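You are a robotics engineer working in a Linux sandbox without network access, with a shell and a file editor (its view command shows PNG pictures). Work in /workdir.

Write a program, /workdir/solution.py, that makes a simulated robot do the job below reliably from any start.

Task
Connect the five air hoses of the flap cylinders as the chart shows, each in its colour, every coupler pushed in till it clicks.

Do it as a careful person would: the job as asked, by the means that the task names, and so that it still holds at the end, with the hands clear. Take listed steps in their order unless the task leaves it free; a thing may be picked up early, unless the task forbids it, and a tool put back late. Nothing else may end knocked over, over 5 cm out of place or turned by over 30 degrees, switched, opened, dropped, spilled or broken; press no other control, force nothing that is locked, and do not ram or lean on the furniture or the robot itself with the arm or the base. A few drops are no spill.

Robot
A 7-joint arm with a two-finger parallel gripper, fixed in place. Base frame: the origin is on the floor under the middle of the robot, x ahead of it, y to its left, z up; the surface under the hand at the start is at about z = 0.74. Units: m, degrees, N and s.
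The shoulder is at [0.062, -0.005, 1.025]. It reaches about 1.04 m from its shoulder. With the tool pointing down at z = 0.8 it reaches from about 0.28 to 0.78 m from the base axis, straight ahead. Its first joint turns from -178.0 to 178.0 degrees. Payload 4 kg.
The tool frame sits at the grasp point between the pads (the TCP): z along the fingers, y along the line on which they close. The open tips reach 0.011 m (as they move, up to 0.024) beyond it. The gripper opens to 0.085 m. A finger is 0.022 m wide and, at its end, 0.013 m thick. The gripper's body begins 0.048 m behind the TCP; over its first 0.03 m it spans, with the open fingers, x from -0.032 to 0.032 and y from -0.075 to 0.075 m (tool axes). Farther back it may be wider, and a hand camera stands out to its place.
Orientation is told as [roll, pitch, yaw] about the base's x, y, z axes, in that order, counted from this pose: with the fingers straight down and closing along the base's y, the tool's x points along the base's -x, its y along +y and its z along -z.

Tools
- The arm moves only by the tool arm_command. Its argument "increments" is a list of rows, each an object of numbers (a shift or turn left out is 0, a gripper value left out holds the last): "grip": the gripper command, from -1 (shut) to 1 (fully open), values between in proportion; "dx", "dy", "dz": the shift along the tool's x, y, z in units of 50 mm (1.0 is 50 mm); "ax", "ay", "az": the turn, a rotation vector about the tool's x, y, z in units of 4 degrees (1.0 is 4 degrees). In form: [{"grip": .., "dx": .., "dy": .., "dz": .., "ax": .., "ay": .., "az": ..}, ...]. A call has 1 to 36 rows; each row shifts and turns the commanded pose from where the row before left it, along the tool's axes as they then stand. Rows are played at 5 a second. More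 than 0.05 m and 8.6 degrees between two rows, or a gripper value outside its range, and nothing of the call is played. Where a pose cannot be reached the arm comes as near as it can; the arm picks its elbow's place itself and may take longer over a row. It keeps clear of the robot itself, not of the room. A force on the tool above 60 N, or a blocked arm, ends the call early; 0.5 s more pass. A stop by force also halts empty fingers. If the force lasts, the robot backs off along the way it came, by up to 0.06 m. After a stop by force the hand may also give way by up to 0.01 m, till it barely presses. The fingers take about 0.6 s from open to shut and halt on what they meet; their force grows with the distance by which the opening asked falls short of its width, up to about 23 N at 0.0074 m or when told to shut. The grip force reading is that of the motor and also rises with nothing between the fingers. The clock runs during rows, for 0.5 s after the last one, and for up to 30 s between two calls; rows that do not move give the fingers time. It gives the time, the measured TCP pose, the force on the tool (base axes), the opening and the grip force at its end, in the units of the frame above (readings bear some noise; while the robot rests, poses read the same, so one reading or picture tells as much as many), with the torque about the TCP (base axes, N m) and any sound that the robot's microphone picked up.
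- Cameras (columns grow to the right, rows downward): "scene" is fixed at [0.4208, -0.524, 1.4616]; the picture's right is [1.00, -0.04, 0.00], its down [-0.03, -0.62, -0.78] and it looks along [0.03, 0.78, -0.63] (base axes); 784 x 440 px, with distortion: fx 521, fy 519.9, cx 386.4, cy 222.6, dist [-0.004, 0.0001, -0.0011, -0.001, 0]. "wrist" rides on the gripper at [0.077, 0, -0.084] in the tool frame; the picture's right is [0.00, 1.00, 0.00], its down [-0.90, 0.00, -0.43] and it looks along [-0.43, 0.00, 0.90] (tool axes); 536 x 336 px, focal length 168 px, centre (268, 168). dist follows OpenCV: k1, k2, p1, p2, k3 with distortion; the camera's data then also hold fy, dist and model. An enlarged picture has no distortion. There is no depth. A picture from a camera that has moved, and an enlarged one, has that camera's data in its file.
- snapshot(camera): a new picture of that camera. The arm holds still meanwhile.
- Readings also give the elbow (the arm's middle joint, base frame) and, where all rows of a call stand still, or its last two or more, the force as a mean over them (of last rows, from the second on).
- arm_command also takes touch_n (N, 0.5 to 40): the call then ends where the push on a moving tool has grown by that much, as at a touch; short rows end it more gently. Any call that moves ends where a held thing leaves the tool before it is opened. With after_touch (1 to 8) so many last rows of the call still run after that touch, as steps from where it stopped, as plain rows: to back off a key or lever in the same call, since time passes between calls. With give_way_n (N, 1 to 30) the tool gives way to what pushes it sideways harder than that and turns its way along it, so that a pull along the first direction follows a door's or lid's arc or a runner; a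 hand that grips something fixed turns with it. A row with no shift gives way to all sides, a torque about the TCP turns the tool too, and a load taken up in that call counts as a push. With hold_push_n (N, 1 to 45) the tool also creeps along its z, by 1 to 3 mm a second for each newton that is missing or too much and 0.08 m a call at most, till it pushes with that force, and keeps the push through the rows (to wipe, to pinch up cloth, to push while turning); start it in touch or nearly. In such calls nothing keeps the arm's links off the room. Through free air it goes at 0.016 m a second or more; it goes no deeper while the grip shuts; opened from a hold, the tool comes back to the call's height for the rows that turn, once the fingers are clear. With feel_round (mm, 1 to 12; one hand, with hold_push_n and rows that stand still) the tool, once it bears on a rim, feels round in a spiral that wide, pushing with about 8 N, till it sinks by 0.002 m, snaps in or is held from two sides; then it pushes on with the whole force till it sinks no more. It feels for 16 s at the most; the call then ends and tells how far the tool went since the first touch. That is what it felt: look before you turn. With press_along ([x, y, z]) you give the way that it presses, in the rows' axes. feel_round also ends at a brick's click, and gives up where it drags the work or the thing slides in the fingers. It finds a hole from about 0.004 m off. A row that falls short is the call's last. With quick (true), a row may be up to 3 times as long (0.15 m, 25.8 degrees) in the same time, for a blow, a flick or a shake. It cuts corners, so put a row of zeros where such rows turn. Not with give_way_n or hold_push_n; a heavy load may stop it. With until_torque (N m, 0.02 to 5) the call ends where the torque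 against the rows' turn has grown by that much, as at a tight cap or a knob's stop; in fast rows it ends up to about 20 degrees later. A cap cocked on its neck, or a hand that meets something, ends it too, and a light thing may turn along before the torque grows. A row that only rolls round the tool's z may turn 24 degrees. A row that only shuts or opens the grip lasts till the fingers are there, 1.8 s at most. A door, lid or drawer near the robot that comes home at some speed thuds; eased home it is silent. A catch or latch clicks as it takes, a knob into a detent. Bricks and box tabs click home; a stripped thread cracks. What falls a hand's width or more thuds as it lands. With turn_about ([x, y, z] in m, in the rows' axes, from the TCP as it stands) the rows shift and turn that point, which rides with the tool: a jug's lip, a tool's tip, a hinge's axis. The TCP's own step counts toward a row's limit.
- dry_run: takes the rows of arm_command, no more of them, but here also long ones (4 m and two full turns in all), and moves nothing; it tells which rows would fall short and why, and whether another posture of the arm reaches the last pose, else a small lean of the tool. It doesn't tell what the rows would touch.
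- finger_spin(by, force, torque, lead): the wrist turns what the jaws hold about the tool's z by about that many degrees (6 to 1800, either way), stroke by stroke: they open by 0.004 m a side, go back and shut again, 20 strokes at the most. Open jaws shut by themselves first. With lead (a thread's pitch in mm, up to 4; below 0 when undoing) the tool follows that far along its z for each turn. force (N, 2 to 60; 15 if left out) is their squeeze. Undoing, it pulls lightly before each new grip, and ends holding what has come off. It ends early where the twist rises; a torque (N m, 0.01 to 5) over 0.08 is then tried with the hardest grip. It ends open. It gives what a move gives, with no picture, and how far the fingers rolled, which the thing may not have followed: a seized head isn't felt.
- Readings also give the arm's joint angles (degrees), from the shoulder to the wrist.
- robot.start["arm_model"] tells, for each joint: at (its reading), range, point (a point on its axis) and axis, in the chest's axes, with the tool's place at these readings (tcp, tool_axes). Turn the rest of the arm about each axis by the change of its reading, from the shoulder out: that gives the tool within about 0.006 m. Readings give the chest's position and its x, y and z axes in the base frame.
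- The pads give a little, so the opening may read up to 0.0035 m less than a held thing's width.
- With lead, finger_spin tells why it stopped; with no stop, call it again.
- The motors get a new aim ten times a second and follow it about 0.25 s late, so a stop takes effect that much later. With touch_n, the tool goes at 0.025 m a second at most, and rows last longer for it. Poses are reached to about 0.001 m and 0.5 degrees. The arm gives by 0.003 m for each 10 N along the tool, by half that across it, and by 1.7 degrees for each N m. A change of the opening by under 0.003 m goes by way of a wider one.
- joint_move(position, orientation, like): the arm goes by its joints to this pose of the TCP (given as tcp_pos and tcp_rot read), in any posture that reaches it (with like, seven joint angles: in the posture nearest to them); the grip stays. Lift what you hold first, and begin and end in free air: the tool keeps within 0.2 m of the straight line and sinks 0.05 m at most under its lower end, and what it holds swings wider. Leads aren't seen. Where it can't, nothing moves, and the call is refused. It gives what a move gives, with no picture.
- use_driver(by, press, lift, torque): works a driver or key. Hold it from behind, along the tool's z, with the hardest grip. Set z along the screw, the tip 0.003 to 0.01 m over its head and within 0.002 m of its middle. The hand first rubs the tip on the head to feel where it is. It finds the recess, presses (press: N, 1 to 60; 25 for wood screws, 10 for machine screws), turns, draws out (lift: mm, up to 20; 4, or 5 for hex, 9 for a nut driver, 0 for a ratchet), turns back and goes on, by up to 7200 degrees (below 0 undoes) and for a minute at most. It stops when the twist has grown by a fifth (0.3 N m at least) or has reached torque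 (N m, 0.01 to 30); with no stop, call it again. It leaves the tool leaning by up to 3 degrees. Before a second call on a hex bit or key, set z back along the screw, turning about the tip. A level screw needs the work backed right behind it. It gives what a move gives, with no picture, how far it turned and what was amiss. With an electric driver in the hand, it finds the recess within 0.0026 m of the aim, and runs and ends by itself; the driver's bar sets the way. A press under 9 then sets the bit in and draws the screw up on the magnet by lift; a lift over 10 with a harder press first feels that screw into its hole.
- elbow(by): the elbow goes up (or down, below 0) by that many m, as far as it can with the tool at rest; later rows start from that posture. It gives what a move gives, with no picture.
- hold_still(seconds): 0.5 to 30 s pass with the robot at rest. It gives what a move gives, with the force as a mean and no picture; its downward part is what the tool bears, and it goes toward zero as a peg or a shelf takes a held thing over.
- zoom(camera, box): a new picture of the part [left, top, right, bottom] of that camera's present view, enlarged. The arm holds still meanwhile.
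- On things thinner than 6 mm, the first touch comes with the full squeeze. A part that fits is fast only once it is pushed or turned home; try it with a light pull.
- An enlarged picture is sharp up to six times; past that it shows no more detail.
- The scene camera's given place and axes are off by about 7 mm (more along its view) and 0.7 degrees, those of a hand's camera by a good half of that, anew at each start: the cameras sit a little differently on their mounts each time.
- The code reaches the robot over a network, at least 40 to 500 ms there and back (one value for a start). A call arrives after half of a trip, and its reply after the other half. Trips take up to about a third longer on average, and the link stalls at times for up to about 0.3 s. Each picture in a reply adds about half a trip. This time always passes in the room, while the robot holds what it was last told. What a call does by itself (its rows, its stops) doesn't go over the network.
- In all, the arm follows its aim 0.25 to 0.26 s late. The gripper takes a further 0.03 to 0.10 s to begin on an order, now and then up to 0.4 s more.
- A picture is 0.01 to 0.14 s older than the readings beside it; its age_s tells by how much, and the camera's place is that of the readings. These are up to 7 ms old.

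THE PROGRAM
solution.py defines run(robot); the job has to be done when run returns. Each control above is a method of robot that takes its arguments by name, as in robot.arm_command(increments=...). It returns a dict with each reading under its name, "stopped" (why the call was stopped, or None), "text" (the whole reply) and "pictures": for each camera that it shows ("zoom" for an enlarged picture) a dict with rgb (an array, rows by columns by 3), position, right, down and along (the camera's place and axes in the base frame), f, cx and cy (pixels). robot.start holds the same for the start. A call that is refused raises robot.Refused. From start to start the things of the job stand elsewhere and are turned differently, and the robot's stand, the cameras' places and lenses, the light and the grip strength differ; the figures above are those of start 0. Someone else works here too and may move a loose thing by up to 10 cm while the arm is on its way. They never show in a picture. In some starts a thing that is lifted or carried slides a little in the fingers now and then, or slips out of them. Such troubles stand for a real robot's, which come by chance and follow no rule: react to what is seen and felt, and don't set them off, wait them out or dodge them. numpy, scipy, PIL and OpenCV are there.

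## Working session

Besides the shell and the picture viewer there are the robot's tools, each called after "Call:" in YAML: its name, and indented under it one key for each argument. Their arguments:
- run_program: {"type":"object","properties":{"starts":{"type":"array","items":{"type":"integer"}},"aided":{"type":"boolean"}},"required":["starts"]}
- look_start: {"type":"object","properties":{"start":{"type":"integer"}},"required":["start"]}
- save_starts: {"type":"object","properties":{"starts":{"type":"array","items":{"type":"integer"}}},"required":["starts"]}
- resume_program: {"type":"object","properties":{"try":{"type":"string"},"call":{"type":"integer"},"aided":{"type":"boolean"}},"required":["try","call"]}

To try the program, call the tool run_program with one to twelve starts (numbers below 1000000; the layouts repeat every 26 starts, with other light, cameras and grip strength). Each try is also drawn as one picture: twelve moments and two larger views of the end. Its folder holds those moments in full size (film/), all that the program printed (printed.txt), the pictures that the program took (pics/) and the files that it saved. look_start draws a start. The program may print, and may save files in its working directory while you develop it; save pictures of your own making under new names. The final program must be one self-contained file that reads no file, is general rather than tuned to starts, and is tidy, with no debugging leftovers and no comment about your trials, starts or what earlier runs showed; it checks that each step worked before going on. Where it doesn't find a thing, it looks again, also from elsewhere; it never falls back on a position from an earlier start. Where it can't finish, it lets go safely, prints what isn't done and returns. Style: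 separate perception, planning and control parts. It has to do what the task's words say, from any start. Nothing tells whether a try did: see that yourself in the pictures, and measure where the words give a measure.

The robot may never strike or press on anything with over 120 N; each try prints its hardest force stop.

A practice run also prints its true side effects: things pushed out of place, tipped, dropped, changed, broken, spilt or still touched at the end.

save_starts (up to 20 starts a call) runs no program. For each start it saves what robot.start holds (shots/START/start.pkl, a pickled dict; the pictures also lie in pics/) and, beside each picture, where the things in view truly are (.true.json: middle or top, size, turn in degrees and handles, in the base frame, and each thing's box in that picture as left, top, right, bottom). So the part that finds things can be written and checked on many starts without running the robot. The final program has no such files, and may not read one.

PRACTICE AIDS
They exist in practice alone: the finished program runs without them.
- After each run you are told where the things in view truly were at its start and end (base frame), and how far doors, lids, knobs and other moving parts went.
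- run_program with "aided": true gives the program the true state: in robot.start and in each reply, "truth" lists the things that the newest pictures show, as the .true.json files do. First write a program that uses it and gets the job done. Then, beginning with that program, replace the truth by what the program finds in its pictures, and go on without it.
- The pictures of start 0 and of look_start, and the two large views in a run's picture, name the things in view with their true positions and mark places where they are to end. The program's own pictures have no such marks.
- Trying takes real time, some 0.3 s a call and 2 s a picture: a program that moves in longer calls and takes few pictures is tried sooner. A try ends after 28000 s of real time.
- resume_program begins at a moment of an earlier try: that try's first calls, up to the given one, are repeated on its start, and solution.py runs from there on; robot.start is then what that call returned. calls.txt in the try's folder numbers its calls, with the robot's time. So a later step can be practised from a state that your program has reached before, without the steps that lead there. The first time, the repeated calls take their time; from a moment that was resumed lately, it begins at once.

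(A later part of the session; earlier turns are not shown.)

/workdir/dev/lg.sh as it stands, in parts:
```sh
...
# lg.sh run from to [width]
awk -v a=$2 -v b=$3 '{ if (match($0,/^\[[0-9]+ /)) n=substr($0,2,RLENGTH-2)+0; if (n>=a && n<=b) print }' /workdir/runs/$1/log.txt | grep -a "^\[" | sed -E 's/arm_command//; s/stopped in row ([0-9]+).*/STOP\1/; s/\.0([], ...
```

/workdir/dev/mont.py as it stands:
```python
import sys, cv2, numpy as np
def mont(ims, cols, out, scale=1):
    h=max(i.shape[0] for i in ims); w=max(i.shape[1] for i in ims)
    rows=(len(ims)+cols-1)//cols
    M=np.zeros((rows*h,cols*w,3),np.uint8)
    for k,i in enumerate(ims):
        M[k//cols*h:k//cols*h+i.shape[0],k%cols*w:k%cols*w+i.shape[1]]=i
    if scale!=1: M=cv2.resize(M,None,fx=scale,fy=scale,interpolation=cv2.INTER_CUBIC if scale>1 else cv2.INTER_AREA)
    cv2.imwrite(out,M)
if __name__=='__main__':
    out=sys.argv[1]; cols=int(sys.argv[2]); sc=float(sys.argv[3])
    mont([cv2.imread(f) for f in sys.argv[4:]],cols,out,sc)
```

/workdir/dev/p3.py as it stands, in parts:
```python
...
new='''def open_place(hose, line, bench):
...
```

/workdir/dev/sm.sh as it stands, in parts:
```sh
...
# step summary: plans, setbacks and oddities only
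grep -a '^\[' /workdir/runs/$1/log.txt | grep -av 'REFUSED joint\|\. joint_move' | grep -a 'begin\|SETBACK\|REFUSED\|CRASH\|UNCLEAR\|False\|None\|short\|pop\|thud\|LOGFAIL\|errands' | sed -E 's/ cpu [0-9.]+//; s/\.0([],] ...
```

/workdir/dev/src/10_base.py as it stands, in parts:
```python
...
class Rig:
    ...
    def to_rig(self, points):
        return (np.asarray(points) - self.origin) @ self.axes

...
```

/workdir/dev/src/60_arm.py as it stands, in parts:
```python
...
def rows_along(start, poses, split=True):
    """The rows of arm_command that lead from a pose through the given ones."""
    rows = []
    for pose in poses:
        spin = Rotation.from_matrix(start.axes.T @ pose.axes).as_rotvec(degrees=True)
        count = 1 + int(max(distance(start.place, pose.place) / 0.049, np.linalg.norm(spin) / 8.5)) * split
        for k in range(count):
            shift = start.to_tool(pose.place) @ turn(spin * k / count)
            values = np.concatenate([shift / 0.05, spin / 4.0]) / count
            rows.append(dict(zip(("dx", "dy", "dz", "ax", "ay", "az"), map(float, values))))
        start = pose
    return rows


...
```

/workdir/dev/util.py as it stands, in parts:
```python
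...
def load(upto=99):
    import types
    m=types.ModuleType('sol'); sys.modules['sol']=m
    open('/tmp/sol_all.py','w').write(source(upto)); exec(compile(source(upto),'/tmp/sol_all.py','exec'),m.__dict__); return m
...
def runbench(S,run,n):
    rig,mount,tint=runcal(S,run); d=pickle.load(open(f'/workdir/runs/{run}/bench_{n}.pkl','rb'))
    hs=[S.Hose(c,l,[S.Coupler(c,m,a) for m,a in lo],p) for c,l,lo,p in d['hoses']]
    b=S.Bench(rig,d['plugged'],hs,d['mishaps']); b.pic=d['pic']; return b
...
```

```bash
cd /workdir && awk '/^\[/{n=substr($1,2)+0} n>=14 && n<=143' runs/019_start23/log.txt | grep -av '\. zoom\|\. snapshot' | sed -E 's/arm_command//; s/stopped in row ([0-9]+).*/STOP\1/; s/\.0([],])/\1/g; s/\{\}//; s/ +/ /g' | cut -c1-200; ls runs/019_start23/*.pkl; cat dev/sv.py
```

```text
[14 44s] . joint_move 0 [0.5663, 0.1712, 1.1205] [-0, 52, -136] F [0.1, 0.1, 0.2] op 0.0852 gf 0.0 j [-5, 7, -5, 108, -60, 40, 85] 
[16 51s] . joint_move 0 [0.2093, 0.254, 1.064] [19, 28, -108] F [0.4, 0.1, 0.6] op 0.0852 gf 0.1 j [80, -20, -3, 128, 29, 52, -30] 
[18 59s] . joint_move 0 [0.3639, 0.0737, 1.0398] [-28, 40, -129] F [0.3, -0.4, -0.7] op 0.0852 gf 0.1 j [-27, 12, 0, 114, -41, 83, 106] 
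[20 63s] . joint_move 0 [0.4189, 0.301, 1.1179] [-13, 6, -118] F [0.5, 0.1, 0.2] op 0.0852 gf 0.1 j [30, 22, -2, 67, -14, 93, 32] 
[21 63s] survey cpu 3.5 
 red n=43 [] [-0.553, -0.119, -0.042] ax [-0.95, -0.32, 0] err [-0.2, -0.2, -0.1] tilt 87/90 | [-0.22, 0.035, -0.016] ax [0.6, 0.53, -0.6] err [-0.3, -0.2, 2.1] tilt 71/53
 blue n=43 [] [-0.005, -0.215, -0.042] ax [1, 0.03, 0] err [0.5, 0.3, -0.1] tilt 90/90 | [-0.382, -0.183, -0.042] ax [-0.98, 0.19, 0] err [0.1, 0, -0.1] tilt 90/90
 blue n=27 [] [-0.014, -0.156, -0.042] ax [-1, 0.01, 0] err [0.2, -0.2, -0.1] tilt 90/90
 yellow n=43 [] [-0.007, -0.119, -0.042] ax [1, -0, 0] err [0.5, 0.5, -0.1] tilt 90/90 | [-0.387, -0.101, -0.042] ax [-1, 0.09, 0] err [-0.6, 0.5, -0.1] tilt 90/90
[21 63s] errands cpu 1.1 120 plans, errands [9.3, 9.6, 11.7]
[21 63s] errands cpu 0.4 206 plans, errands [1, 1.2, 1.4]
[22 79s] . joint_move 0 [0.2946, 0.4511, 1.0429] [-16, 15, 168] F [-0.7, -0.5, 0.2] op 0.0852 gf 0.1 j [70, 15, 1, 93, 14, 54, -86] 
[23 79s] . dry_run 
[24 80s] . 1 [0.2947, 0.451, 1.0428] [-16, 15, 168] F [0, 1.1, -0.3] op 0.0317 gf 0.0 j [70, 15, 1, 93, 14, 54, -86] 
[25 83s] . 12 [0.3789, 0.5003, 0.848] [-20, 24, 164] F [0.2, -0.2, 0] op 0.0317 gf 0.0 j [78, 39, 15, 102, 31, 20, -107] 
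[25 83s] begin cpu 0.0 SHIFT red w 0.006 to [-0.21, -0.16, -0.01] from [-0.28, -0.012, 0.005] lean 25 op 0.032 tilt 31 wind 101 turn -29 cost 1.0 (g 0.0) #0
[26 85s] . 4 [0.3813, 0.505, 0.8274] [-20, 24, 164] F [0.1, -0.3, -0.4] op 0.0317 gf 0.0 j [78, 42, 17, 101, 31, 18, -108] 
[27 86s] . 6 {'touch_n': 4.0} [0.3835, 0.507, 0.8105] [-20, 24, 164] F [-0.2, 0.8, 0] op 0.0317 gf 0.1 j [79, 44, 18, 101, 31, 16, -109] 
[28 87s] . 2 [0.3834, 0.507, 0.8107] [-20, 24, 164] F [0.2, 0, 0.6] op 0.0317 gf 0.2 j [79, 44, 18, 101, 31, 16, -109] 
[29 88s] . 2 [0.3844, 0.5076, 0.8096] [-20, 24, 164] F [-0.2, 0.7, 0.3] op 0.0317 gf 0.0 j [79, 44, 18, 100, 31, 16, -109] 
[30 90s] . 1 [0.3832, 0.5045, 0.8134] [-20, 24, 164] F [-2.9, -7.6, 7.3] op 0.0071 gf 38.0 j [79, 44, 18, 101, 31, 16, -109] 
[31 90s] . 25 {'touch_n': 8.0} [0.3823, 0.5037, 0.8139] [-20, 24, 164] F [-1.8, -1.9, 2.2] op 0.0047 gf 37.9 j [79, 44, 18, 101, 31, 16, -109] STOP2
[32 92s] . 11 {'touch_n': 3.0} [0.3821, 0.504, 0.8141] [-20, 24, 164] F [-1.4, -1.4, 1.3] op 0.0047 gf 37.3 j [79, 44, 18, 101, 31, 16, -109] STOP2
[33 92s] . 1 [0.3835, 0.5037, 0.8136] [-20, 24, 164] F [0.7, 0.9, -0.4] op 0.0241 gf 0.1 j [79, 44, 18, 101, 31, 16, -109] 
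[34 96s] . 12 [0.2808, 0.4458, 1.0713] [-15, 12, 168] F [0, 0.2, -0.3] op 0.0241 gf 0.0 j [69, 14, 0, 89, 10, 61, -84] 
[35 99s] . joint_move 0 [0.2097, 0.2536, 1.064] [19, 28, -108] F [-0.8, -0.5, -0.2] op 0.0241 gf 0.1 j [80, -20, -3, 128, 29, 52, -30] 
[37 107s] . joint_move 0 [0.3639, 0.0732, 1.0404] [-28, 40, -128] F [0.3, -0.4, -0.3] op 0.0241 gf 0.0 j [-27, 12, -0, 114, -41, 83, 105] 
[39 112s] . joint_move 0 [0.419, 0.3013, 1.1177] [-14, 5, -117] F [0.6, 0.7, 0.3] op 0.0241 gf 0.1 j [30, 23, -1, 66, -14, 93, 32] 
[40 112s] survey cpu 3.7 
 red n=43 [] [-0.553, -0.119, -0.042] ax [-0.95, -0.31, 0] err [-0.5, -0.5, -0.1] tilt 86/90
 blue n=43 [] [-0.005, -0.215, -0.042] ax [1, 0.02, 0] err [0.3, 0.3, -0.1] tilt 90/90 | [-0.382, -0.182, -0.042] ax [-0.98, 0.22, 0] err [0.3, 0.2, -0.1] tilt 90/90
 blue n=26 [] [-0.014, -0.156, -0.042] ax [-1, 0.01, 0] err [0.1, -0.2, -0.1] tilt 90/90
 yellow n=43 [] [-0.007, -0.119, -0.042] ax [1, -0, 0] err [0.4, 0.6, -0.1] tilt 90/90 | [-0.386, -0.101, -0.042] ax [-0.99, 0.11, 0] err [-0.4, 0.3, -0.1] tilt 90/90
[40 112s] errands cpu 1.2 120 plans, errands [9.3, 9.6, 11.7]
[40 112s] errands cpu 0.3 117 plans, errands [4.4, 4.5, 4.5]
[41 122s] . joint_move 0 [0.2239, 0.5193, 1.0669] [16, 14, -35] F [-0.2, 0.5, 0.4] op 0.0241 gf 0.0 j [66, 19, -2, 84, -10, 59, 79] 
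[42 122s] . dry_run 
[43 123s] . 1 [0.2238, 0.5193, 1.0669] [16, 14, -35] F [0.4, -0.3, 0.1] op 0.0323 gf 0.1 j [66, 19, -2, 84, -10, 59, 79] 
[44 127s] . 14 [0.182, 0.5972, 0.8062] [-0, 20, -35] F [0.4, -0.1, 0.6] op 0.0323 gf 0.0 j [65, 52, -7, 76, -19, 49, 88] 
[44 127s] begin cpu 0.0 SHIFT red w 0.006 to [-0.39, -0.14, -0.02] from [-0.507, -0.106, -0.04] lean 25 op 0.032 tilt 20 wind 256 turn 19 cost 4.4 (g 0.0) #0
[45 128s] . 4 [0.1815, 0.5978, 0.7845] [0, 20, -34] F [-0.4, 0.4, 0.2] op 0.0323 gf 0.0 j [65, 53, -7, 77, -18, 46, 89] 
[46 130s] . 6 {'touch_n': 4.0} [0.18, 0.5988, 0.7656] [0, 20, -34] F [0.1, -0.8, 1.1] op 0.0323 gf 0.3 j [65, 55, -8, 77, -18, 44, 89] 
[47 131s] . 1 [0.18, 0.5992, 0.7665] [0, 20, -34] F [0, -0.5, 2.8] op 0.0046 gf 38.4 j [65, 55, -8, 77, -18, 44, 89] 
[48 143s] . 22 {'touch_n': 8.0} [0.2294, 0.4967, 0.7866] [0, 20, -16] F [-0.9, -0.2, -0.6] op 0.0046 gf 37.5 j [52, 50, -12, 86, -13, 50, 112] 
[49 144s] . 6 {'touch_n': 3.0} [0.2293, 0.4964, 0.7674] [0, 20, -16] F [0.5, -0.5, -0.2] op 0.0046 gf 37.9 j [53, 52, -11, 86, -14, 48, 114] 
[50 145s] . 1 [0.2293, 0.4964, 0.7675] [0, 20, -16] F [0.2, -0.8, 0.3] op 0.0241 gf 0.2 j [53, 52, -11, 86, -14, 48, 114] 
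[51 149s] . 13 [0.2803, 0.4416, 1.065] [14, 5, -18] F [0, 0.5, -0.1] op 0.0241 gf 0.0 j [53, 17, -8, 85, -6, 66, 104] 
[52 156s] . joint_move 0 [0.2097, 0.2543, 1.0639] [19, 28, -108] F [0, -0.3, 0.8] op 0.0241 gf 0.0 j [80, -20, -3, 128, 29, 51, -30] 
[54 164s] . joint_move 0 [0.3642, 0.0739, 1.0401] [-28, 40, -128] F [0.1, 0, 0.3] op 0.0241 gf 0.0 j [-25, 12, 2, 114, -41, 83, 106] 
[56 169s] . joint_move 0 [0.4189, 0.3015, 1.118] [-13, 6, -118] F [-0.9, -0.3, 0.5] op 0.0241 gf 0.0 j [30, 23, -2, 67, -14, 93, 32] 
[57 169s] survey cpu 3.9 
 red n=43 [] [-0.441, -0.17, -0.042] ax [-0.79, -0.62, 0] err [-0.4, -0.8, -0.1] tilt 87/90 | [-0.152, 0.061, -0.031] ax [0.82, 0.48, -0.31] err [0.4, -0.8, 2.8] tilt 70/72
 blue n=43 [] [-0.005, -0.215, -0.042] ax [1, 0.02, 0] err [0.3, 0.4, -0.1] tilt 90/90 | [-0.382, -0.183, -0.042] ax [-0.98, 0.21, 0] err [0.4, -0.3, -0.1] tilt 90/90
 blue n=26 [] [-0.014, -0.156, -0.042] ax [-1, 0.01, 0] err [0.2, -0.1, -0.1] tilt 90/90
 yellow n=43 [] [-0.007, -0.119, -0.042] ax [1, -0, 0] err [0.4, 0.5, -0.1] tilt 90/90 | [-0.387, -0.101, -0.042] ax [-1, -0.04, 0] err [-1, 1.1, -0.1] tilt 90/90
[57 169s] errands cpu 1.2 120 plans, errands [9.3, 9.5, 12.2]
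[58 179s] . joint_move 0 [0.3189, 0.5185, 1.0574] [21, 15, -13] F [-0.1, 0.1, -0.4] op 0.0241 gf 0.0 j [32, 31, -35, 73, -2, 64, 104] 
[59 179s] . dry_run 
[60 180s] . 1 [0.3189, 0.5184, 1.0574] [21, 15, -13] F [0.4, -0.5, 0.1] op 0.0241 gf 0.1 j [32, 31, -35, 73, -2, 64, 104] 
[61 183s] . 15 [0.2123, 0.578, 0.8528] [-0, 45, -7] F [-0.1, -0.2, 0.7] op 0.0241 gf 0.0 j [44, 70, -38, 49, -6, 83, 110] 
[61 183s] begin cpu 0.0 red->IN hd -20 from [-0.441, -0.17, -0.042] lean 45 op 0.024 tilt 45 wind 299 turn 32 cost 8.9 (g 0.5) #0
[63 185s] . 6 [0.1979, 0.5109, 0.8044] [0, 45, -6] F [-0.3, -0.5, 0.6] op 0.0241 gf 0.1 j [36, 68, -39, 70, -5, 69, 116] 
[64 185s] sight cpu 0.2 moved [-0.3, 0.5, 0] 0 deg err [-0.7, -0.2, -0.1] tilt 87/90
[65 187s] . 4 [0.1943, 0.5111, 0.782] [-0, 45, -7] F [0.3, 0.9, -0.1] op 0.0241 gf 0.1 j [36, 70, -39, 70, -4, 67, 117] 
[66 189s] . 6 {'touch_n': 4.0} [0.1897, 0.5112, 0.7651] [-0, 45, -7] F [-0.5, 0.2, -0.7] op 0.0241 gf 0.1 j [37, 71, -38, 71, -4, 65, 117] 
[67 190s] . 2 [0.1903, 0.5126, 0.7654] [-0, 45, -7] F [-0.1, 0.2, -0.5] op 0.0241 gf 0.1 j [37, 71, -38, 70, -4, 66, 117] 
[68 190s] . 2 [0.1903, 0.5126, 0.7654] [-0, 45, -7] F [0, 0.4, 0.5] op 0.0241 gf 0.1 j [37, 71, -38, 70, -4, 66, 117] 
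[69 192s] . 2 [0.1898, 0.5113, 0.7647] [-0, 45, -7] F [-0.4, 1, 0.2] op 0.0241 gf 0.7 j [37, 71, -39, 71, -4, 65, 117] 
[70 192s] . 1 [0.1899, 0.5114, 0.7649] [0, 45, -7] F [-0.5, 0.8, 0.8] op 0.0142 gf 37.5 j [37, 71, -39, 71, -4, 65, 117] 
[71 195s] . 8 [0.1931, 0.5128, 0.8711] [-0, 45, -6] F [0.5, 0.2, -0.3] op 0.0142 gf 37.4 j [36, 62, -40, 69, -7, 75, 113] 
[72 195s] see_held cpu 0.9 [-1.24, -0.2, 26.48] yaw/pivot [-0.2, 47] err [-0.7, -0.5, -1.5] tilt 88/88
[73 195s] . dry_run 
[74 201s] . 24 [0.5865, 0.3134, 0.845] [0, -43, 25] F [-0.9, 0.2, -1.1] op 0.0142 gf 37.6 j [56, 42, 34, 116, 38, -21, 125] 
[75 201s] see_held cpu 0.1 [-1.24, -0.21, 26.39] yaw/pivot [-0.1, 46.3] err [1.7, 0.3, -0.5] tilt 0/1
[76 203s] . 4 [0.5884, 0.3147, 0.8348] [0, -44, 25] F [-0.7, 0, -0.2] op 0.0142 gf 38.2 j [58, 44, 35, 116, 35, -23, 126] 
[77 204s] . 2 [0.5865, 0.3139, 0.8336] [0, -44, 25] F [-0.6, 0.1, 0.1] op 0.0142 gf 37.9 j [58, 45, 35, 116, 35, -24, 126] 
[78 205s] . 2 [0.588, 0.3136, 0.8338] [0, -44, 25] F [0.5, 0.4, 0.2] op 0.0142 gf 37.5 j [58, 45, 35, 116, 35, -24, 126] 
[79 206s] . 2 [0.5866, 0.3139, 0.8333] [0, -44, 25] F [0.6, -0.9, -0.5] op 0.0142 gf 38.1 j [58, 45, 35, 116, 35, -24, 126] 
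[80 208s] . 9 {'touch_n': 6.0} [0.5872, 0.314, 0.8273] [0, -44, 25] F [-1, -1.2, 4.2] op 0.0142 gf 38.0 j [58, 46, 36, 117, 34, -26, 127] 
[81 211s] . 10 {'touch_n': 30.0} [0.5886, 0.3142, 0.8179] [1, -45, 25] F [-2.8, -1.5, 13.5] op 0.0142 gf 37.9 j [59, 48, 37, 117, 32, -28, 127] heard: snap
[81 211s] push cpu 0.0 True
[81 211s] insert cpu 0.2 True
[82 212s] . 1 [0.5886, 0.3141, 0.8178] [1, -45, 25] F [-0.9, 0.2, 0.1] op 0.0268 gf 0.1 j [59, 48, 37, 117, 32, -28, 127] 
[83 216s] . 13 [0.4584, 0.2557, 1.0561] [-0, -16, 25] F [-0.4, 0.2, 0.8] op 0.0268 gf 0.0 j [7, 14, -35, 93, 15, 60, 159] 
[84 229s] . joint_move 0 [0.2753, 0.2479, 1.0402] [12, 38, -149] F [0.1, -0.8, 0.8] op 0.0268 gf 0.0 j [82, -8, -2, 129, 47, 56, -84] 
[86 237s] . joint_move 0 [0.4294, 0.0934, 1.0532] [-30, 23, -165] F [-1, -0.7, 0.7] op 0.0268 gf 0.0 j [-14, 6, 1, 112, -41, 67, 55] 
[88 241s] . joint_move 0 [0.4797, 0.2979, 1.1306] [2, 2, -154] F [0.4, -0.4, -0.2] op 0.0268 gf 0.0 j [36, 28, -1, 55, 3, 96, -11] 
[89 241s] survey cpu 4.0 
 red n=13 ['IN'] 
 blue n=43 [] [-0.004, -0.215, -0.042] ax [1, 0.03, 0] err [0.4, -0.1, -0.1] tilt 90/90 | [-0.382, -0.183, -0.042] ax [-0.98, 0.21, 0] err [0.2, -0.5, -0.1] tilt 90/90
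 blue n=43 [] [-0.014, -0.157, -0.042] ax [-1, 0.01, 0] err [0.1, -0.5, -0.1] tilt 90/90
 yellow n=43 [] [-0.007, -0.119, -0.042] ax [1, -0.01, 0] err [0.4, 0.2, -0.1] tilt 90/90 | [-0.386, -0.102, -0.04] ax [-0.98, 0.07, 0.17] err [-0.3, -0.7, 2.2] tilt 90/100
 yellow n=23 [] [0.153, -0.083, -0.042] ax [-1, 0.07, 0] err [0.7, -0.3, -0.1] tilt 90/90
[90 253s] . joint_move 0 [0.3935, -0.0353, 1.0398] [-21, 56, -148] F [0.3, -0.7, 0] op 0.0268 gf 0.0 j [-53, 14, 1, 123, -55, 80, 127] 
[92 257s] . joint_move 0 [0.6241, 0.0679, 1.0397] [-38, 23, -148] F [0.1, -0.5, -0.6] op 0.0268 gf 0.1 j [-14, 44, 1, 58, -41, 95, 57] 
[94 261s] . joint_move 0 [0.4505, 0.2433, 1.0779] [12, 27, -131] F [-0.5, -0.1, 0.3] op 0.0268 gf 0.1 j [32, 2, -3, 106, 7, 43, 8] 
[95 261s] survey cpu 4.2 
 red n=43 ['IN'] 
 blue n=43 [] [-0.013, -0.157, -0.042] ax [-1, 0, 0] err [0.2, -0.6, -0.1] tilt 90/90 | [0.367, -0.152, -0.042] ax [1, 0, 0] err [0.9, -1.2, -0.1] tilt 90/90
 blue n=43 [] [-0.004, -0.215, -0.042] ax [1, 0.02, 0] err [0.4, -0, -0.1] tilt 90/90 | [-0.381, -0.182, -0.042] ax [-0.97, 0.25, 0] err [1.8, -0.4, -0.1] tilt 90/90
 yellow n=42 [] [-0.007, -0.119, -0.042] ax [1, -0.02, 0] err [0, 0.4, -0.1] tilt 90/90 | [-0.379, -0.101, -0.037] ax [-0.92, 0.04, 0.39] err [5.1, -5.1, 5.3] tilt 90/113
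 yellow n=33 [] [0.152, -0.083, -0.042] ax [-1, 0.09, 0] err [0.2, -0, -0.1] tilt 90/90
[95 261s] errands cpu 0.0 0 plans, errands []
[95 261s] errands cpu 0.2 1 plans, errands [8.1]
[96 269s] . joint_move 0 [0.6535, 0.3861, 1.0491] [18, 10, -122] F [-0.3, -0.3, 0.5] op 0.0268 gf 0.0 j [39, 48, 2, 37, 13, 80, 17] 
[97 269s] . dry_run 
[98 270s] . 1 [0.6534, 0.3864, 1.0488] [18, 10, -122] F [-0.4, 0.9, -0.3] op 0.0317 gf 0.2 j [40, 48, 2, 36, 13, 81, 17] 
[99 272s] . 8 [0.6784, 0.3802, 0.9735] [17, 3, -124] F [0.4, 0.3, -0.8] op 0.0317 gf 0.1 j [38, 61, 3, 21, 13, 90, 19] 
[99 272s] begin cpu 0.0 SHIFT red w 0.006 to [-0.1, -0.03, 0.1] from [0.025, 0.098, 0.128] lean 25 op 0.032 tilt 17 wind 198 turn 119 cost 8.0 (g 0.5) #0
[100 274s] . 4 [0.6808, 0.3759, 0.9533] [17, 3, -125] F [-0.1, 0.8, -0.9] op 0.0317 gf 0.1 j [38, 61, 3, 26, 13, 86, 18] 
[101 275s] . 6 {'touch_n': 4.0} [0.6834, 0.3707, 0.9355] [17, 3, -125] F [-0.5, 0.2, 0.2] op 0.0317 gf 0.0 j [38, 60, 2, 30, 13, 82, 18] 
[102 276s] . 2 [0.6828, 0.3713, 0.9356] [17, 3, -125] F [0.2, -0.2, -0.7] op 0.0317 gf 0.1 j [38, 60, 2, 30, 13, 82, 18] 
[103 277s] . 1 [0.6828, 0.3713, 0.9354] [17, 3, -125] F [0, 1, 0] op 0.0053 gf 37.8 j [38, 60, 2, 30, 13, 82, 18] 
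[104 280s] . 35 {'touch_n': 8.0} [0.6807, 0.3703, 0.9657] [16, 2, -124] F [-1.9, -1.4, -3.8] op 0.0053 gf 38.0 j [37, 60, 2, 24, 12, 88, 20] STOP5
[105 285s] . 22 {'touch_n': 3.0} [0.6817, 0.3708, 0.8865] [17, 3, -124] F [0.2, 0.2, 0.9] op 0.0053 gf 37.9 j [38, 61, 3, 38, 13, 74, 16] 
[106 286s] . 1 [0.6816, 0.371, 0.8855] [17, 3, -124] F [0.3, 0.1, 1.2] op 0.0242 gf 0.0 j [38, 61, 3, 38, 13, 74, 16] 
[107 288s] . 9 [0.624, 0.3728, 1.0435] [18, 17, -120] F [-0.1, 0, -0.2] op 0.0242 gf 0.0 j [38, 36, -0, 62, 13, 60, 15] 
[108 294s] . joint_move 0 [0.2751, 0.2485, 1.04] [13, 38, -149] F [0, -0.2, -0.4] op 0.0242 gf 0.0 j [83, -8, -1, 129, 48, 56, -84] 
[110 302s] . joint_move 0 [0.4292, 0.0938, 1.0533] [-30, 23, -165] F [0.3, -1, -0.8] op 0.0242 gf 0.0 j [-13, 6, 3, 112, -41, 67, 55] 
[112 306s] . joint_move 0 [0.4797, 0.2984, 1.1305] [2, 2, -154] F [0.2, 0.8, 0.1] op 0.0242 gf 0.0 j [36, 28, -0, 54, 2, 97, -11] 
[113 306s] survey cpu 3.9 
 red n=14 ['IN'] 
 blue n=43 [] [-0.004, -0.215, -0.042] ax [1, 0.02, 0] err [0.3, -0.2, -0.1] tilt 90/90 | [-0.382, -0.183, -0.042] ax [-0.98, 0.2, 0] err [0.4, -0.5, -0.1] tilt 90/90
 blue n=43 [] [-0.013, -0.157, -0.042] ax [-1, 0.01, 0] err [0.2, -0.6, -0.1] tilt 90/90
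 yellow n=43 [] [-0.007, -0.119, -0.042] ax [1, -0.03, 0] err [0.5, 0, -0.1] tilt 90/90 | [-0.386, -0.102, -0.04] ax [-0.98, 0.06, 0.18] err [-0.3, -0.6, 2.3] tilt 90/100
 yellow n=23 [] [0.153, -0.083, -0.042] ax [-1, 0.07, 0] err [0.5, 0.1, -0.1] tilt 90/90
[114 318s] . joint_move 0 [0.3895, -0.0433, 1.0398] [-20, 56, -148] F [-0.5, -0.1, 0.7] op 0.0242 gf 0.1 j [-53, 15, 3, 123, -54, 81, 128] 
[116 322s] . joint_move 0 [0.6272, 0.0638, 1.0402] [-38, 23, -148] F [0.3, -1, -0.5] op 0.0242 gf 0.0 j [-14, 44, 1, 56, -41, 95, 57] 
[118 326s] . joint_move 0 [0.4542, 0.2398, 1.078] [11, 27, -131] F [0.6, -0.3, -0.2] op 0.0242 gf 0.0 j [30, 2, -4, 106, 6, 43, 9] 
[119 326s] survey cpu 3.8 
 red n=41 ['IN'] 
 blue n=43 [] [-0.014, -0.157, -0.042] ax [-1, -0.01, 0] err [0.2, -0.3, -0.1] tilt 90/90 | [0.366, -0.152, -0.042] ax [1, 0, 0] err [0.4, -0.9, -0.1] tilt 90/90
 blue n=43 [] [-0.004, -0.215, -0.042] ax [1, 0.03, 0] err [0.7, 0.2, -0.1] tilt 90/90 | [-0.382, -0.182, -0.042] ax [-0.98, 0.2, 0] err [1.2, 0, -0.1] tilt 90/90
 yellow n=34 [] [0.152, -0.083, -0.042] ax [-1, 0.1, 0] err [0.3, 0.2, -0.1] tilt 90/90
 yellow n=43 [] [-0.008, -0.118, -0.042] ax [1, 0.01, 0] err [0.3, 1.3, -0.1] tilt 90/90 | [-0.385, -0.102, -0.04] ax [-0.97, -0.08, 0.23] err [0.1, -0.6, 2.1] tilt 90/104
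[119 326s] errands cpu 0.0 0 plans, errands []
[119 326s] errands cpu 0.1 3 plans, errands [6.5]
[120 332s] . joint_move 0 [0.6497, 0.3204, 1.0569] [-0, 20, -154] F [0.3, 0.6, -0.1] op 0.0242 gf 0.1 j [29, 36, 0, 57, 1, 67, -3] 
[121 332s] . dry_run 
[122 333s] . 1 [0.6496, 0.3204, 1.0572] [-0, 20, -154] F [0, -0.1, 0.7] op 0.032 gf 0.1 j [29, 36, 0, 57, 1, 66, -3] 
[123 336s] . 8 [0.6731, 0.3319, 0.9799] [-0, 14, -154] F [0, -0.1, -0.5] op 0.032 gf 0.1 j [28, 47, 0, 49, 0, 70, -2] 
[123 336s] begin cpu 0.0 SHIFT red w 0.006 to [0.08, -0.11, 0.12] from [0.045, 0.066, 0.132] lean 25 op 0.032 tilt 14 wind 177 turn -112 cost 6.5 (g 0.0) #0
[124 337s] . 4 [0.6744, 0.3323, 0.9574] [0, 14, -154] F [0.1, -0.1, -0.2] op 0.032 gf 0.0 j [29, 48, 0, 51, 1, 67, -3] 
[125 339s] . 6 {'touch_n': 4.0} [0.6729, 0.332, 0.9379] [0, 14, -154] F [-0.2, -0.5, 0.3] op 0.032 gf 0.0 j [29, 48, 0, 54, 1, 63, -3] 
[126 340s] . 1 [0.6729, 0.332, 0.9381] [0, 14, -154] F [0.4, 0, -0.4] op 0.0055 gf 37.6 j [29, 48, 0, 54, 1, 63, -3] 
[127 342s] . 31 {'touch_n': 8.0} [0.6718, 0.3317, 0.9634] [-0, 14, -154] F [-2.2, 0, -4.8] op 0.0055 gf 37.6 j [29, 47, 0, 51, 0, 68, -3] STOP4
[128 346s] . 15 {'touch_n': 3.0} [0.6742, 0.3339, 0.9114] [-0, 14, -154] F [1.2, 0.3, 1.3] op 0.0055 gf 37.6 j [29, 49, 0, 57, 1, 59, -3] 
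[129 347s] . 1 [0.6742, 0.3338, 0.9105] [-0, 14, -154] F [0.5, -1.5, -0.1] op 0.0241 gf 0.0 j [29, 50, 0, 57, 1, 59, -3] 
[130 349s] . 8 [0.6317, 0.3136, 1.0471] [-0, 24, -154] F [-0.7, -0.3, 0.1] op 0.0241 gf 0.1 j [29, 31, -0, 68, 1, 57, -4] 
[131 354s] . joint_move 0 [0.2752, 0.2479, 1.0403] [13, 38, -149] F [-0.6, 0.1, 0.1] op 0.0241 gf 0.1 j [85, -8, 1, 129, 48, 56, -84] 
[133 362s] . joint_move 0 [0.429, 0.0938, 1.0525] [-30, 22, -165] F [0.7, -0.4, -0.7] op 0.0241 gf 0.0 j [-10, 6, 5, 112, -41, 67, 55] 
[135 366s] . joint_move 0 [0.4796, 0.2985, 1.1306] [2, 2, -154] F [0.4, 0.1, 0.1] op 0.0241 gf 0.0 j [36, 28, -0, 55, 3, 96, -11] 
[136 366s] survey cpu 3.5 
 red n=14 ['IN'] 
 blue n=43 [] [-0.005, -0.215, -0.042] ax [1, 0.01, 0] err [0.1, -0.3, -0.1] tilt 90/90 | [-0.382, -0.183, -0.042] ax [-0.98, 0.2, 0] err [0.2, -0.7, -0.1] tilt 90/90
 blue n=43 [] [-0.013, -0.157, -0.042] ax [-1, 0.01, 0] err [0, -0.8, -0.1] tilt 90/90
 yellow n=23 [] [0.154, -0.084, -0.042] ax [-1, 0.05, 0] err [1.2, -1.4, -0.1] tilt 90/90
 yellow n=43 [] [-0.007, -0.12, -0.042] ax [1, -0.01, 0] err [0.1, 0, -0.1] tilt 90/90 | [-0.387, -0.102, -0.041] ax [-0.96, -0, 0.26] err [-0.9, 0, 1.7] tilt 90/105
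[137 377s] . joint_move 0 [0.3908, -0.0425, 1.0399] [-21, 56, -148] F [-0.2, -0.4, 0.3] op 0.0241 gf 0.1 j [-53, 15, 2, 123, -54, 81, 128] 
[139 382s] . joint_move 0 [0.6281, 0.0647, 1.0392] [-38, 23, -148] F [0, 0.6, 0.4] op 0.0241 gf 0.1 j [-14, 45, 0, 56, -41, 95, 57] 
[141 385s] . joint_move 0 [0.4541, 0.2397, 1.0779] [11, 27, -131] F [-0.5, 0, 0.2] op 0.0241 gf 0.1 j [31, 2, -3, 106, 6, 43, 9] 
[142 385s] survey cpu 4.3 
 red n=43 ['IN'] 
 blue n=43 [] [-0.014, -0.157, -0.042] ax [-1, -0.01, 0] err [-0.1, -0.5, -0.1] tilt 90/90 | [0.366, -0.152, -0.042] ax [1, -0, 0] err [0.9, -1, -0.1] tilt 90/90
 blue n=43 [] [-0.005, -0.215, -0.042] ax [1, 0.02, 0] err [0.4, 0.2, -0.1] tilt 90/90 | [-0.382, -0.182, -0.042] ax [-0.98, 0.18, 0] err [0.4, 0.3, -0.1] tilt 90/90
 yellow n=34 [] [0.152, -0.083, -0.042] ax [-1, 0.09, 0] err [0.1, 0.2, -0.1] tilt 90/90
 yellow n=43 [] [-0.007, -0.119, -0.042] ax [1, 0.01, 0] err [0.3, 1.1, -0.1] tilt 90/90 | [-0.385, -0.102, -0.04] ax [-0.96, -0.09, 0.27] err [0.1, -1.4, 1.9] tilt 90/106
[142 385s] errands cpu 0.0 0 plans, errands []
[142 385s] errands cpu 0.0 0 plans, errands []
[142 385s] SETBACK no way to take the red hose from IN to AIR
[143 392s] . joint_move 0 [0.2095, 0.2546, 1.0645] [19, 28, -108] F [-0.2, 0.4, 0.8] op 0.0241 gf 0.0 j [81, -20, -3, 128, 30, 52, -31] 
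runs/019_start23/bench_113.pkl
runs/019_start23/bench_119.pkl
runs/019_start23/bench_136.pkl
runs/019_start23/bench_142.pkl
runs/019_start23/bench_148.pkl
runs/019_start23/bench_175.pkl
runs/019_start23/bench_203.pkl
runs/019_start23/bench_21.pkl
runs/019_start23/bench_230.pkl
runs/019_start23/bench_259.pkl
runs/019_start23/bench_287.pkl
runs/019_start23/bench_315.pkl
runs/019_start23/bench_341.pkl
runs/019_start23/bench_381.pkl
runs/019_start23/bench_387.pkl
runs/019_start23/bench_393.pkl
runs/019_start23/bench_399.pkl
runs/019_start23/bench_40.pkl
runs/019_start23/bench_405.pkl
runs/019_start23/bench_411.pkl
runs/019_start23/bench_417.pkl
runs/019_start23/bench_423.pkl
runs/019_start23/bench_57.pkl
runs/019_start23/bench_89.pkl
runs/019_start23/bench_95.pkl
runs/019_start23/cal.pkl
# sv.py run call [npics] : draws a survey
from util import *
S=load(); run,n=sys.argv[1],int(sys.argv[2]); k=int(sys.argv[3]) if len(sys.argv)>3 else 3
b=runbench(S,run,n); vs=runviews(S,run,range(b.pic-k,b.pic))
mont([draw(S,v,[c for h in b.hoses for c in h.loose],[h.line for h in b.hoses]) for v in vs],2 if k!=3 else 3,'/tmp/a.png',float(sys.argv[4]) if len(sys.argv)>4 else 1)
```

```bash
cd /workdir && cat dev/src/70_hand.py dev/src/40_room.py
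```

```text
# ======================================================================================
# Control: handling couplers and hoses
# ======================================================================================

# Where the tip is set down, try by try: ahead of the port's middle and to its left.
ENTRY_OFFSETS = 0.001 * np.array([(0, 0), (0, 0), (1.3, 0), (-1.3, 0), (0, 1.2), (0, -1.2), (2.6, 0), (-2.6, 0)])


class Hand:
    """Carries out errands."""

    def __init__(self, arm, bench):
        self.arm, self.bench = arm, bench

    def begin(self, choices):
        """Comes down for the first of the errands that the arm can follow. Gives its plan, or None."""
        arm = self.arm
        for errand in choices[:4]:
            if arm.swing_to(errand.posture) and arm.can_follow(errand.way_down + errand.onward):
                arm.set_opening(errand.plan.grasp.opening)
                if not arm.play(errand.way_down):
                    raise Setback("the arm was stopped on its way down")
                return errand.plan
        return None

    def close_on(self, grasp, width):
        """Goes in from the stand-off and shuts the fingers on a thing of that width."""
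        arm = self.arm
        if abs(grasp.opening - arm.opening) > 0.003:
            arm.set_opening(grasp.opening)
        arm.go(grasp.backed(0.018), 0.012, 4.0)
        if not arm.creep(grasp.pose.place - arm.pose.place, 4.0, 0.004):
            arm.align(np.zeros(3), grasp.pose.place, 0.0008)
        if distance(arm.pose.place, grasp.pose.place) < 0.0035:
            arm.set_opening(0.0)
            if arm.holds(width):
                return
            arm.set_opening(grasp.opening)
        arm.go(grasp.backed(STAND_OFF), 0.015)
        raise Setback("the fingers didn't get hold")

    def sight(self, grasp):
        """The coupler as two close pictures show it, the second from the stand-off."""
        arm, coupler, rig = self.arm, grasp.coupler, self.bench.rig
        views = [arm.look(coupler.middle, 3.5)]
        arm.go(grasp.backed(STAND_OFF), 0.025)
        views.append(arm.look(coupler.middle, 4.0))
        seen = fit_coupler(views, coupler)
        if likeness_of(views, seen) < 0.75:
            near = [other for other in find_couplers(views, coupler.colour, rig)
                    if distance(other.middle, coupler.middle) < 0.015 and angle_between(other.axis, coupler.axis) < 35]
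            if not near:
                raise Setback("the coupler isn't where it was seen")
            seen = near[0]
        return settled(seen, rig, 0.0015)

    def see_held(self, held, floor=0.0):
        """The coupler in the tool frame as a new picture shows it, if that is clear; None if it has slipped out."""
        if not self.arm.holds(2 * SLEEVE_RADIUS):
            return None
        view = self.arm.look(self.arm.pose.to_base(held.middle), 4.7)
        fit = fit_held(view, held.in_base(view.tool()), floor)
        return held if fit is None else fit.in_tool(view.tool())

    def tip_depth(self, held, port):
        return self.bench.rig.port(port)[2] - self.arm.pose.to_base(held.at(TIP))[2]

    def push(self, way, forces):
        """Pushes down by a way, with rising force. Tells whether it clicked."""
        arm, clicks, goal = self.arm, self.arm.clicks, self.arm.pose.place[2] - way
        for force in forces:
            give = max(force - arm.upward_force, 2.0) / ARM_STIFFNESS
            arm.creep(-(max(arm.pose.place[2] - goal, 0.0) + give) * UP, 30.0)
            if arm.clicks > clicks:
                return True
        return False

    def push_from_behind(self, held, port):
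        """For a coupler that slides in the pads: grips the hose behind it and pushes against its cone."""
        arm = self.arm
        lacking, cone = TIP - SEATED_HEIGHT - self.tip_depth(held, port), arm.pose.to_base(held.at(CONE_BACK))
        arm.set_opening(0.022)
        arm.go(arm.pose.shifted((cone[2] - arm.pose.to_base([PAD_HALF_WIDTH, 0.0, PAD_END])[2] + 0.001) * UP), 0.008)
        arm.set_opening(0.0)
        return arm.holds(2 * HOSE_RADIUS) and self.push(max(lacking, 0.0), (20.0, 26.0, 30.0, 30.0))

    def insert(self, held, seating):
        """Sets the nipple into the port and pushes it home. Tells whether it clicked."""
        arm, port, mouth = self.arm, seating.port, self.bench.rig.port(seating.port)
        for ahead, aside in ENTRY_OFFSETS:
            held = self.see_held(held)
            if held is None or seating_of(held, port, seating.heading, Obstacles(self.bench)) is None:
                return False
            aim, clicks = mouth + ahead * level(seating.heading) + aside * level(seating.heading + 90.0), arm.clicks
            arm.go(upright_pose(held, seating.heading, aim + 0.004 * UP), 0.006, 3.0)
            arm.align(held.at(TIP), aim + 0.0025 * UP, 0.0006)
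            arm.creep((self.tip_depth(held, port) - 0.0065) * UP, 6.0, 0.0012)
            if self.tip_depth(held, port) > 0.0018:
                if arm.clicks > clicks or self.push(TIP - SEATED_HEIGHT - self.tip_depth(held, port), (16.0, 20.0, 24.0)):
                    return True
                slid = self.see_held(held, mouth[2] + 0.001) or held
                if slid is not held and self.tip_depth(slid, port) > 0.005:
                    return self.push_from_behind(slid, port)
            arm.go(arm.pose.shifted((max(self.tip_depth(held, port), 0.0) + 0.014) * UP), 0.006)
        return False

    def lay_back(self, way):
        """Takes what the fingers still hold back along the way that it came, and lowers it to the bench."""
        arm = self.arm
        if arm.opening > 0.002:
            nearest = int(np.argmin([distance(pose.place, arm.pose.place) for pose in way]))
            arm.play(path(arm.pose, way[nearest], step=0.015) + way[:nearest][::-1])
            arm.creep(-0.11 * UP, 3.0, 0.005)
        arm.set_opening(0.032)

    def plug(self, plan):
        """Takes the plan's coupler and plugs it in."""
        arm, bench, port = self.arm, self.bench, plan.seating.port
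        grasp = adapted(plan.grasp, self.sight(plan.grasp), Obstacles(bench, plan.grasp.coupler))
        if grasp is None:
            raise Setback("there is no room for the fingers")
        self.close_on(grasp, 2 * SLEEVE_RADIUS)
        held, up = grasp.coupler.in_tool(arm.pose), lifted(grasp, bench.rig)
        arm.go(up)
        held = self.see_held(held)
        seating = held and seating_of(held, port, plan.seating.heading, Obstacles(bench))
        carry = seating and plan.carry(bench, arm.pose, held, seating)
        if not (carry and arm.can_follow(carry)):
            self.lay_back([up])
            raise Setback("the coupler can't be brought to its port as it is held")
        if not (arm.play(carry) and self.insert(held, seating)):
            self.lay_back([up, *carry])
            raise Setback(f"the coupler didn't go into {port}")
        bench.plugged[port] = plan.link.colour
        arm.set_opening(RELEASE_OPENING)
        print(f"a {plan.link.colour} coupler clicked into {port}")

    def shift(self, plan):
        """Lays the end of the plan's hose out in the open."""
        arm = self.arm
        self.close_on(plan.grasp, plan.width)
        arm.play(plan.carry(self.bench), touch_n=8.0)
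        arm.creep(min(plan.goal.place[2] - arm.pose.place[2], -0.002) * UP, 3.0, 0.004)
        arm.set_opening(0.024)
        print(f"laid a {plan.hose.colour} hose out anew")

    def carry_out(self, choices):
        """Carries out the first of the errands that can be begun, and draws back. Tells whether there was one."""
        plan = None
        try:
            if plan := self.begin(choices):
                self.bench.mishaps.append(plan.grasp.coupler.middle)
                (self.plug if isinstance(plan, Plugging) else self.shift)(plan)
                self.bench.mishaps.pop()
        finally:
            if self.arm.opening < 0.016:
                self.arm.set_opening(RELEASE_OPENING)
            self.arm.withdraw()
        return plan is not None


# ======================================================================================
# Planning: room and reach
# ======================================================================================

@lru_cache
def hand_boxes(opening):
    """The hand as boxes in the tool frame; the first two are the fingers."""
    half = opening / 2
    pairs = [((-0.011, half, -0.013), (0.011, half + 0.013, PAD_END - 0.013 * (opening / FULL_OPENING) ** 4)),
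             ((-0.0135, half, -0.036), (0.0135, half + 0.034, -0.018)),
             ((-0.0195, 0.004, -0.08), (0.0195, half + 0.012, -0.022)),
             ((-0.0135, 0.03, -0.051), (0.0135, 0.048 + 0.65 * half, -0.034)),
             ((-0.0135, 0.03, -0.088), (0.0135, 0.066 + 0.2 * half, -0.051))]
    mirrored = [box for low, high in pairs
                for box in ((low, high), ((low[0], -high[1], low[2]), (high[0], -low[1], high[2])))]
    return np.array([*mirrored,
                     ((-0.032, -0.04, -0.075), (0.032, 0.04, -0.048)),      # palm
                     ((-0.0375, -0.0375, -0.14), (0.0375, 0.0375, -0.07)),  # body
                     ((-0.045, -0.045, -0.33), (0.045, 0.045, -0.14)),      # wrist
                     ((-0.06, -0.02, -0.125), (-0.036, 0.02, -0.085)),      # plug box
                     ((0.036, -0.014, -0.12), (0.095, 0.014, -0.083)),      # camera
                     ((0.035, -0.045, -0.17), (0.075, 0.045, -0.135))])     # vision module


@lru_cache
def hand_points(opening):
    """Points on the fingers, and points on the rest of the hand."""
    def surface(low, high):
        spacing = 0.012 if high[2] > -0.04 else 0.02 if high[2] > -0.14 else 0.045
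        grid = np.array(list(product(*(np.linspace(a, b, int((b - a) / spacing) + 2) for a, b in zip(low, high)))))
        return grid[np.any((grid == low) | (grid == high), axis=1)]

    parts = [surface(*box) for box in hand_boxes(opening)]
    return np.vstack(parts[:2]), np.vstack(parts[2:])


@dataclass
class Room:
    """The gaps that a pose leaves: fingers and the rest of the hand, to fixed and to loose things."""
    fingers_fixed: float
    hand_fixed: float
    fingers_loose: float
    hand_loose: float

    @property
    def fixed(self):
        return min(self.fingers_fixed, self.hand_fixed)

    @property
    def loose(self):
        return min(self.fingers_loose, self.hand_loose)


class Obstacles:
    """The rig with its plugged couplers, which the hand must miss, and the hoses, which it should."""

    def __init__(self, bench, without=None):
        along = np.linspace(CONE_BACK + 0.005, TIP - 0.005, 8)
        hoses = [hose for hose in bench.hoses if hose is not without]
        self.rig = bench.rig
        self.seats = np.array([self.rig.seated(port, None).at(along) for port in bench.plugged]).reshape(-1, 3)
        lines = [np.vstack([hose.line, (hose.line[1:] + hose.line[:-1]) / 2]) for hose in hoses]
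        couplers = [coupler.at(along) for hose in hoses for coupler in hose.loose if coupler is not without]
        self.loose = np.vstack([np.zeros((0, 3)), *lines, *couplers])
        self.radii = np.repeat([HOSE_RADIUS, SLEEVE_RADIUS], [sum(map(len, lines)), sum(map(len, couplers))])

    def room(self, pose, opening, held=None):
        opening = round(opening, 3)
        fingers, hand = hand_points(opening)
        if held is not None:
            fingers = np.vstack([fingers, held.at(np.array([0.0, NUT_FACE, TIP + NIPPLE_RADIUS]))])
        near = distance(self.loose, pose.to_base([0.0, 0.0, -0.1])) < 0.2
        fixed, loose = [], []
        for points, boxes in ((fingers, hand_boxes(opening)[:2]), (hand, hand_boxes(opening)[2:])):
            points = pose.to_base(points)
            low = points[points[:, 2] < points[:, 2].min() + 0.09]
            fixed.append(min(self.rig.clearance(low).min(), self.rig.chart_clearance(points).min(),
                             box_distance(pose.to_tool(self.seats), boxes).min(initial=1.0) - SLEEVE_RADIUS))
            loose.append((box_distance(pose.to_tool(self.loose[near]), boxes) - self.radii[near]).min(initial=1.0))
        return Room(*fixed, *loose)


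def crowding(gap, wanted):
    """Nothing where a gap is as wide as wanted, 1 where it is closed."""
    return np.maximum(1.0 - gap / wanted, 0.0) ** 2


def bearing_of(pose):
    return azimuth_of(pose.wrist() - SHOULDER)


def winding_of(pose, near=180.0):
    """The tool's yaw against the arm's plane; the last joint's range ends at about 0 and 360."""
    return near + wrapped(pose.yaw_and_swing()[0] - bearing_of(pose) - near)


def overwound(winding):
    return max(abs(winding - 180.0) - 160.0, 0.0) / 40.0


def mast_gap(*points):
    """The level distance of the mast from the line through the points."""
    return distance(np.linspace(points[:-1], points[1:], 12)[..., :2], MAST).min()


def strain(pose):
    """How near the arm is to its limits at a pose: 0 with room to spare, 1 or more out of reach."""
    to_wrist = pose.wrist() - SHOULDER
    span, way = np.linalg.norm(to_wrist), unit(to_wrist)
    along = (UPPER_ARM ** 2 - FOREARM ** 2 + span ** 2) / (2 * span)
    elbow = along * way + np.sqrt(max(UPPER_ARM ** 2 - along ** 2, 0.0)) * unit(UP - way * way[2])
    bend = angle_between(to_wrist - elbow, pose.axes[:, 2])
    return max((0.34 - span) / 0.045, (span - 0.67) / 0.055, (bend - 100.0) / 17.0,
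               (0.14 - distance(pose.wrist()[:2], MAST)) / 0.04, 0.0)


def clear_of_shoulder(pose):
    """The pose, raised and moved outward where the wrist would come too near the shoulder."""
    to_wrist = pose.wrist() - SHOULDER
    way = unit(unit(to_wrist) * [1, 1, 0] + UP)
    lacking = 0.315 ** 2 - to_wrist @ to_wrist
    return pose if lacking <= 0 else pose.shifted(way * (np.sqrt((to_wrist @ way) ** 2 + lacking) - to_wrist @ way))
```

```bash
cd /workdir/dev && python3 sv.py 019_start23 95 3 1.0 && cp /tmp/a.png /tmp/b.png && python3 sv.py 019_start23 142 3 1.0 && python3 -c "
from PIL import Image
a=Image.open('/tmp/b.png'); b=Image.open('/tmp/a.png'); print(a.size,b.size)
c=Image.new('RGB',(a.width,a.height+b.height)); c.paste(a,(0,0)); c.paste(b,(0,a.height)); c.thumbnail((2000,2000)); c.save('/tmp/a.png')" && python3 - <<'E'
from util import *
S=load()
for n in (95,119,142,423):
    b=runbench(S,'019_start23',n)
    for h in b.hoses:
        if h.colour=='red': print(n, np.round(b.rig.to_rig(h.line[::3]),3).tolist())
E
```

```text
(1608, 336) (1608, 336)
95 [[-0.0, -0.0, 0.035], [-0.0, -0.0, 0.059], [0.001, 0.002, 0.083], [0.005, 0.013, 0.104], [0.008, 0.031, 0.119], [0.014, 0.053, 0.127], [0.023, 0.075, 0.132], [0.025, 0.098, 0.128], [0.02, 0.119, 0.117], [0.01, 0.135, 0.103], [-0.001, 0.152, 0.09], [-0.011, 0.168, 0.075], [-0.021, 0.184, 0.061], [-0.03, 0.2, 0.046], [-0.038, 0.218, 0.031]]
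119 [[-0.0, -0.0, 0.035], [-0.001, -0.002, 0.059], [0.001, -0.003, 0.083], [0.007, 0.006, 0.104], [0.014, 0.023, 0.119], [0.026, 0.042, 0.128], [0.041, 0.059, 0.134], [0.047, 0.081, 0.127], [0.043, 0.1, 0.113], [0.046, 0.118, 0.097], [0.053, 0.132, 0.079], [0.067, 0.137, 0.061], [0.08, 0.137, 0.041], [0.085, 0.142, 0.018]]
142 [[-0.0, -0.0, 0.035], [-0.001, -0.002, 0.059], [0.001, -0.003, 0.083], [0.005, 0.008, 0.104], [0.013, 0.026, 0.117], [0.025, 0.044, 0.126], [0.035, 0.066, 0.127], [0.038, 0.087, 0.116], [0.039, 0.103, 0.099], [0.043, 0.118, 0.081], [0.049, 0.132, 0.062], [0.054, 0.146, 0.043], [0.059, 0.157, 0.023], [0.066, 0.168, 0.002], [0.075, 0.179, -0.017]]
423 [[-0.0, -0.0, 0.035], [-0.0, -0.003, 0.059], [0.002, -0.003, 0.083], [0.006, 0.006, 0.105], [0.012, 0.025, 0.117], [0.024, 0.045, 0.124], [0.034, 0.066, 0.126], [0.038, 0.087, 0.114], [0.039, 0.104, 0.098], [0.043, 0.119, 0.08], [0.049, 0.133, 0.061], [0.054, 0.146, 0.041], [0.061, 0.158, 0.022], [0.071, 0.168, 0.002], [0.081, 0.177, -0.017]]
```

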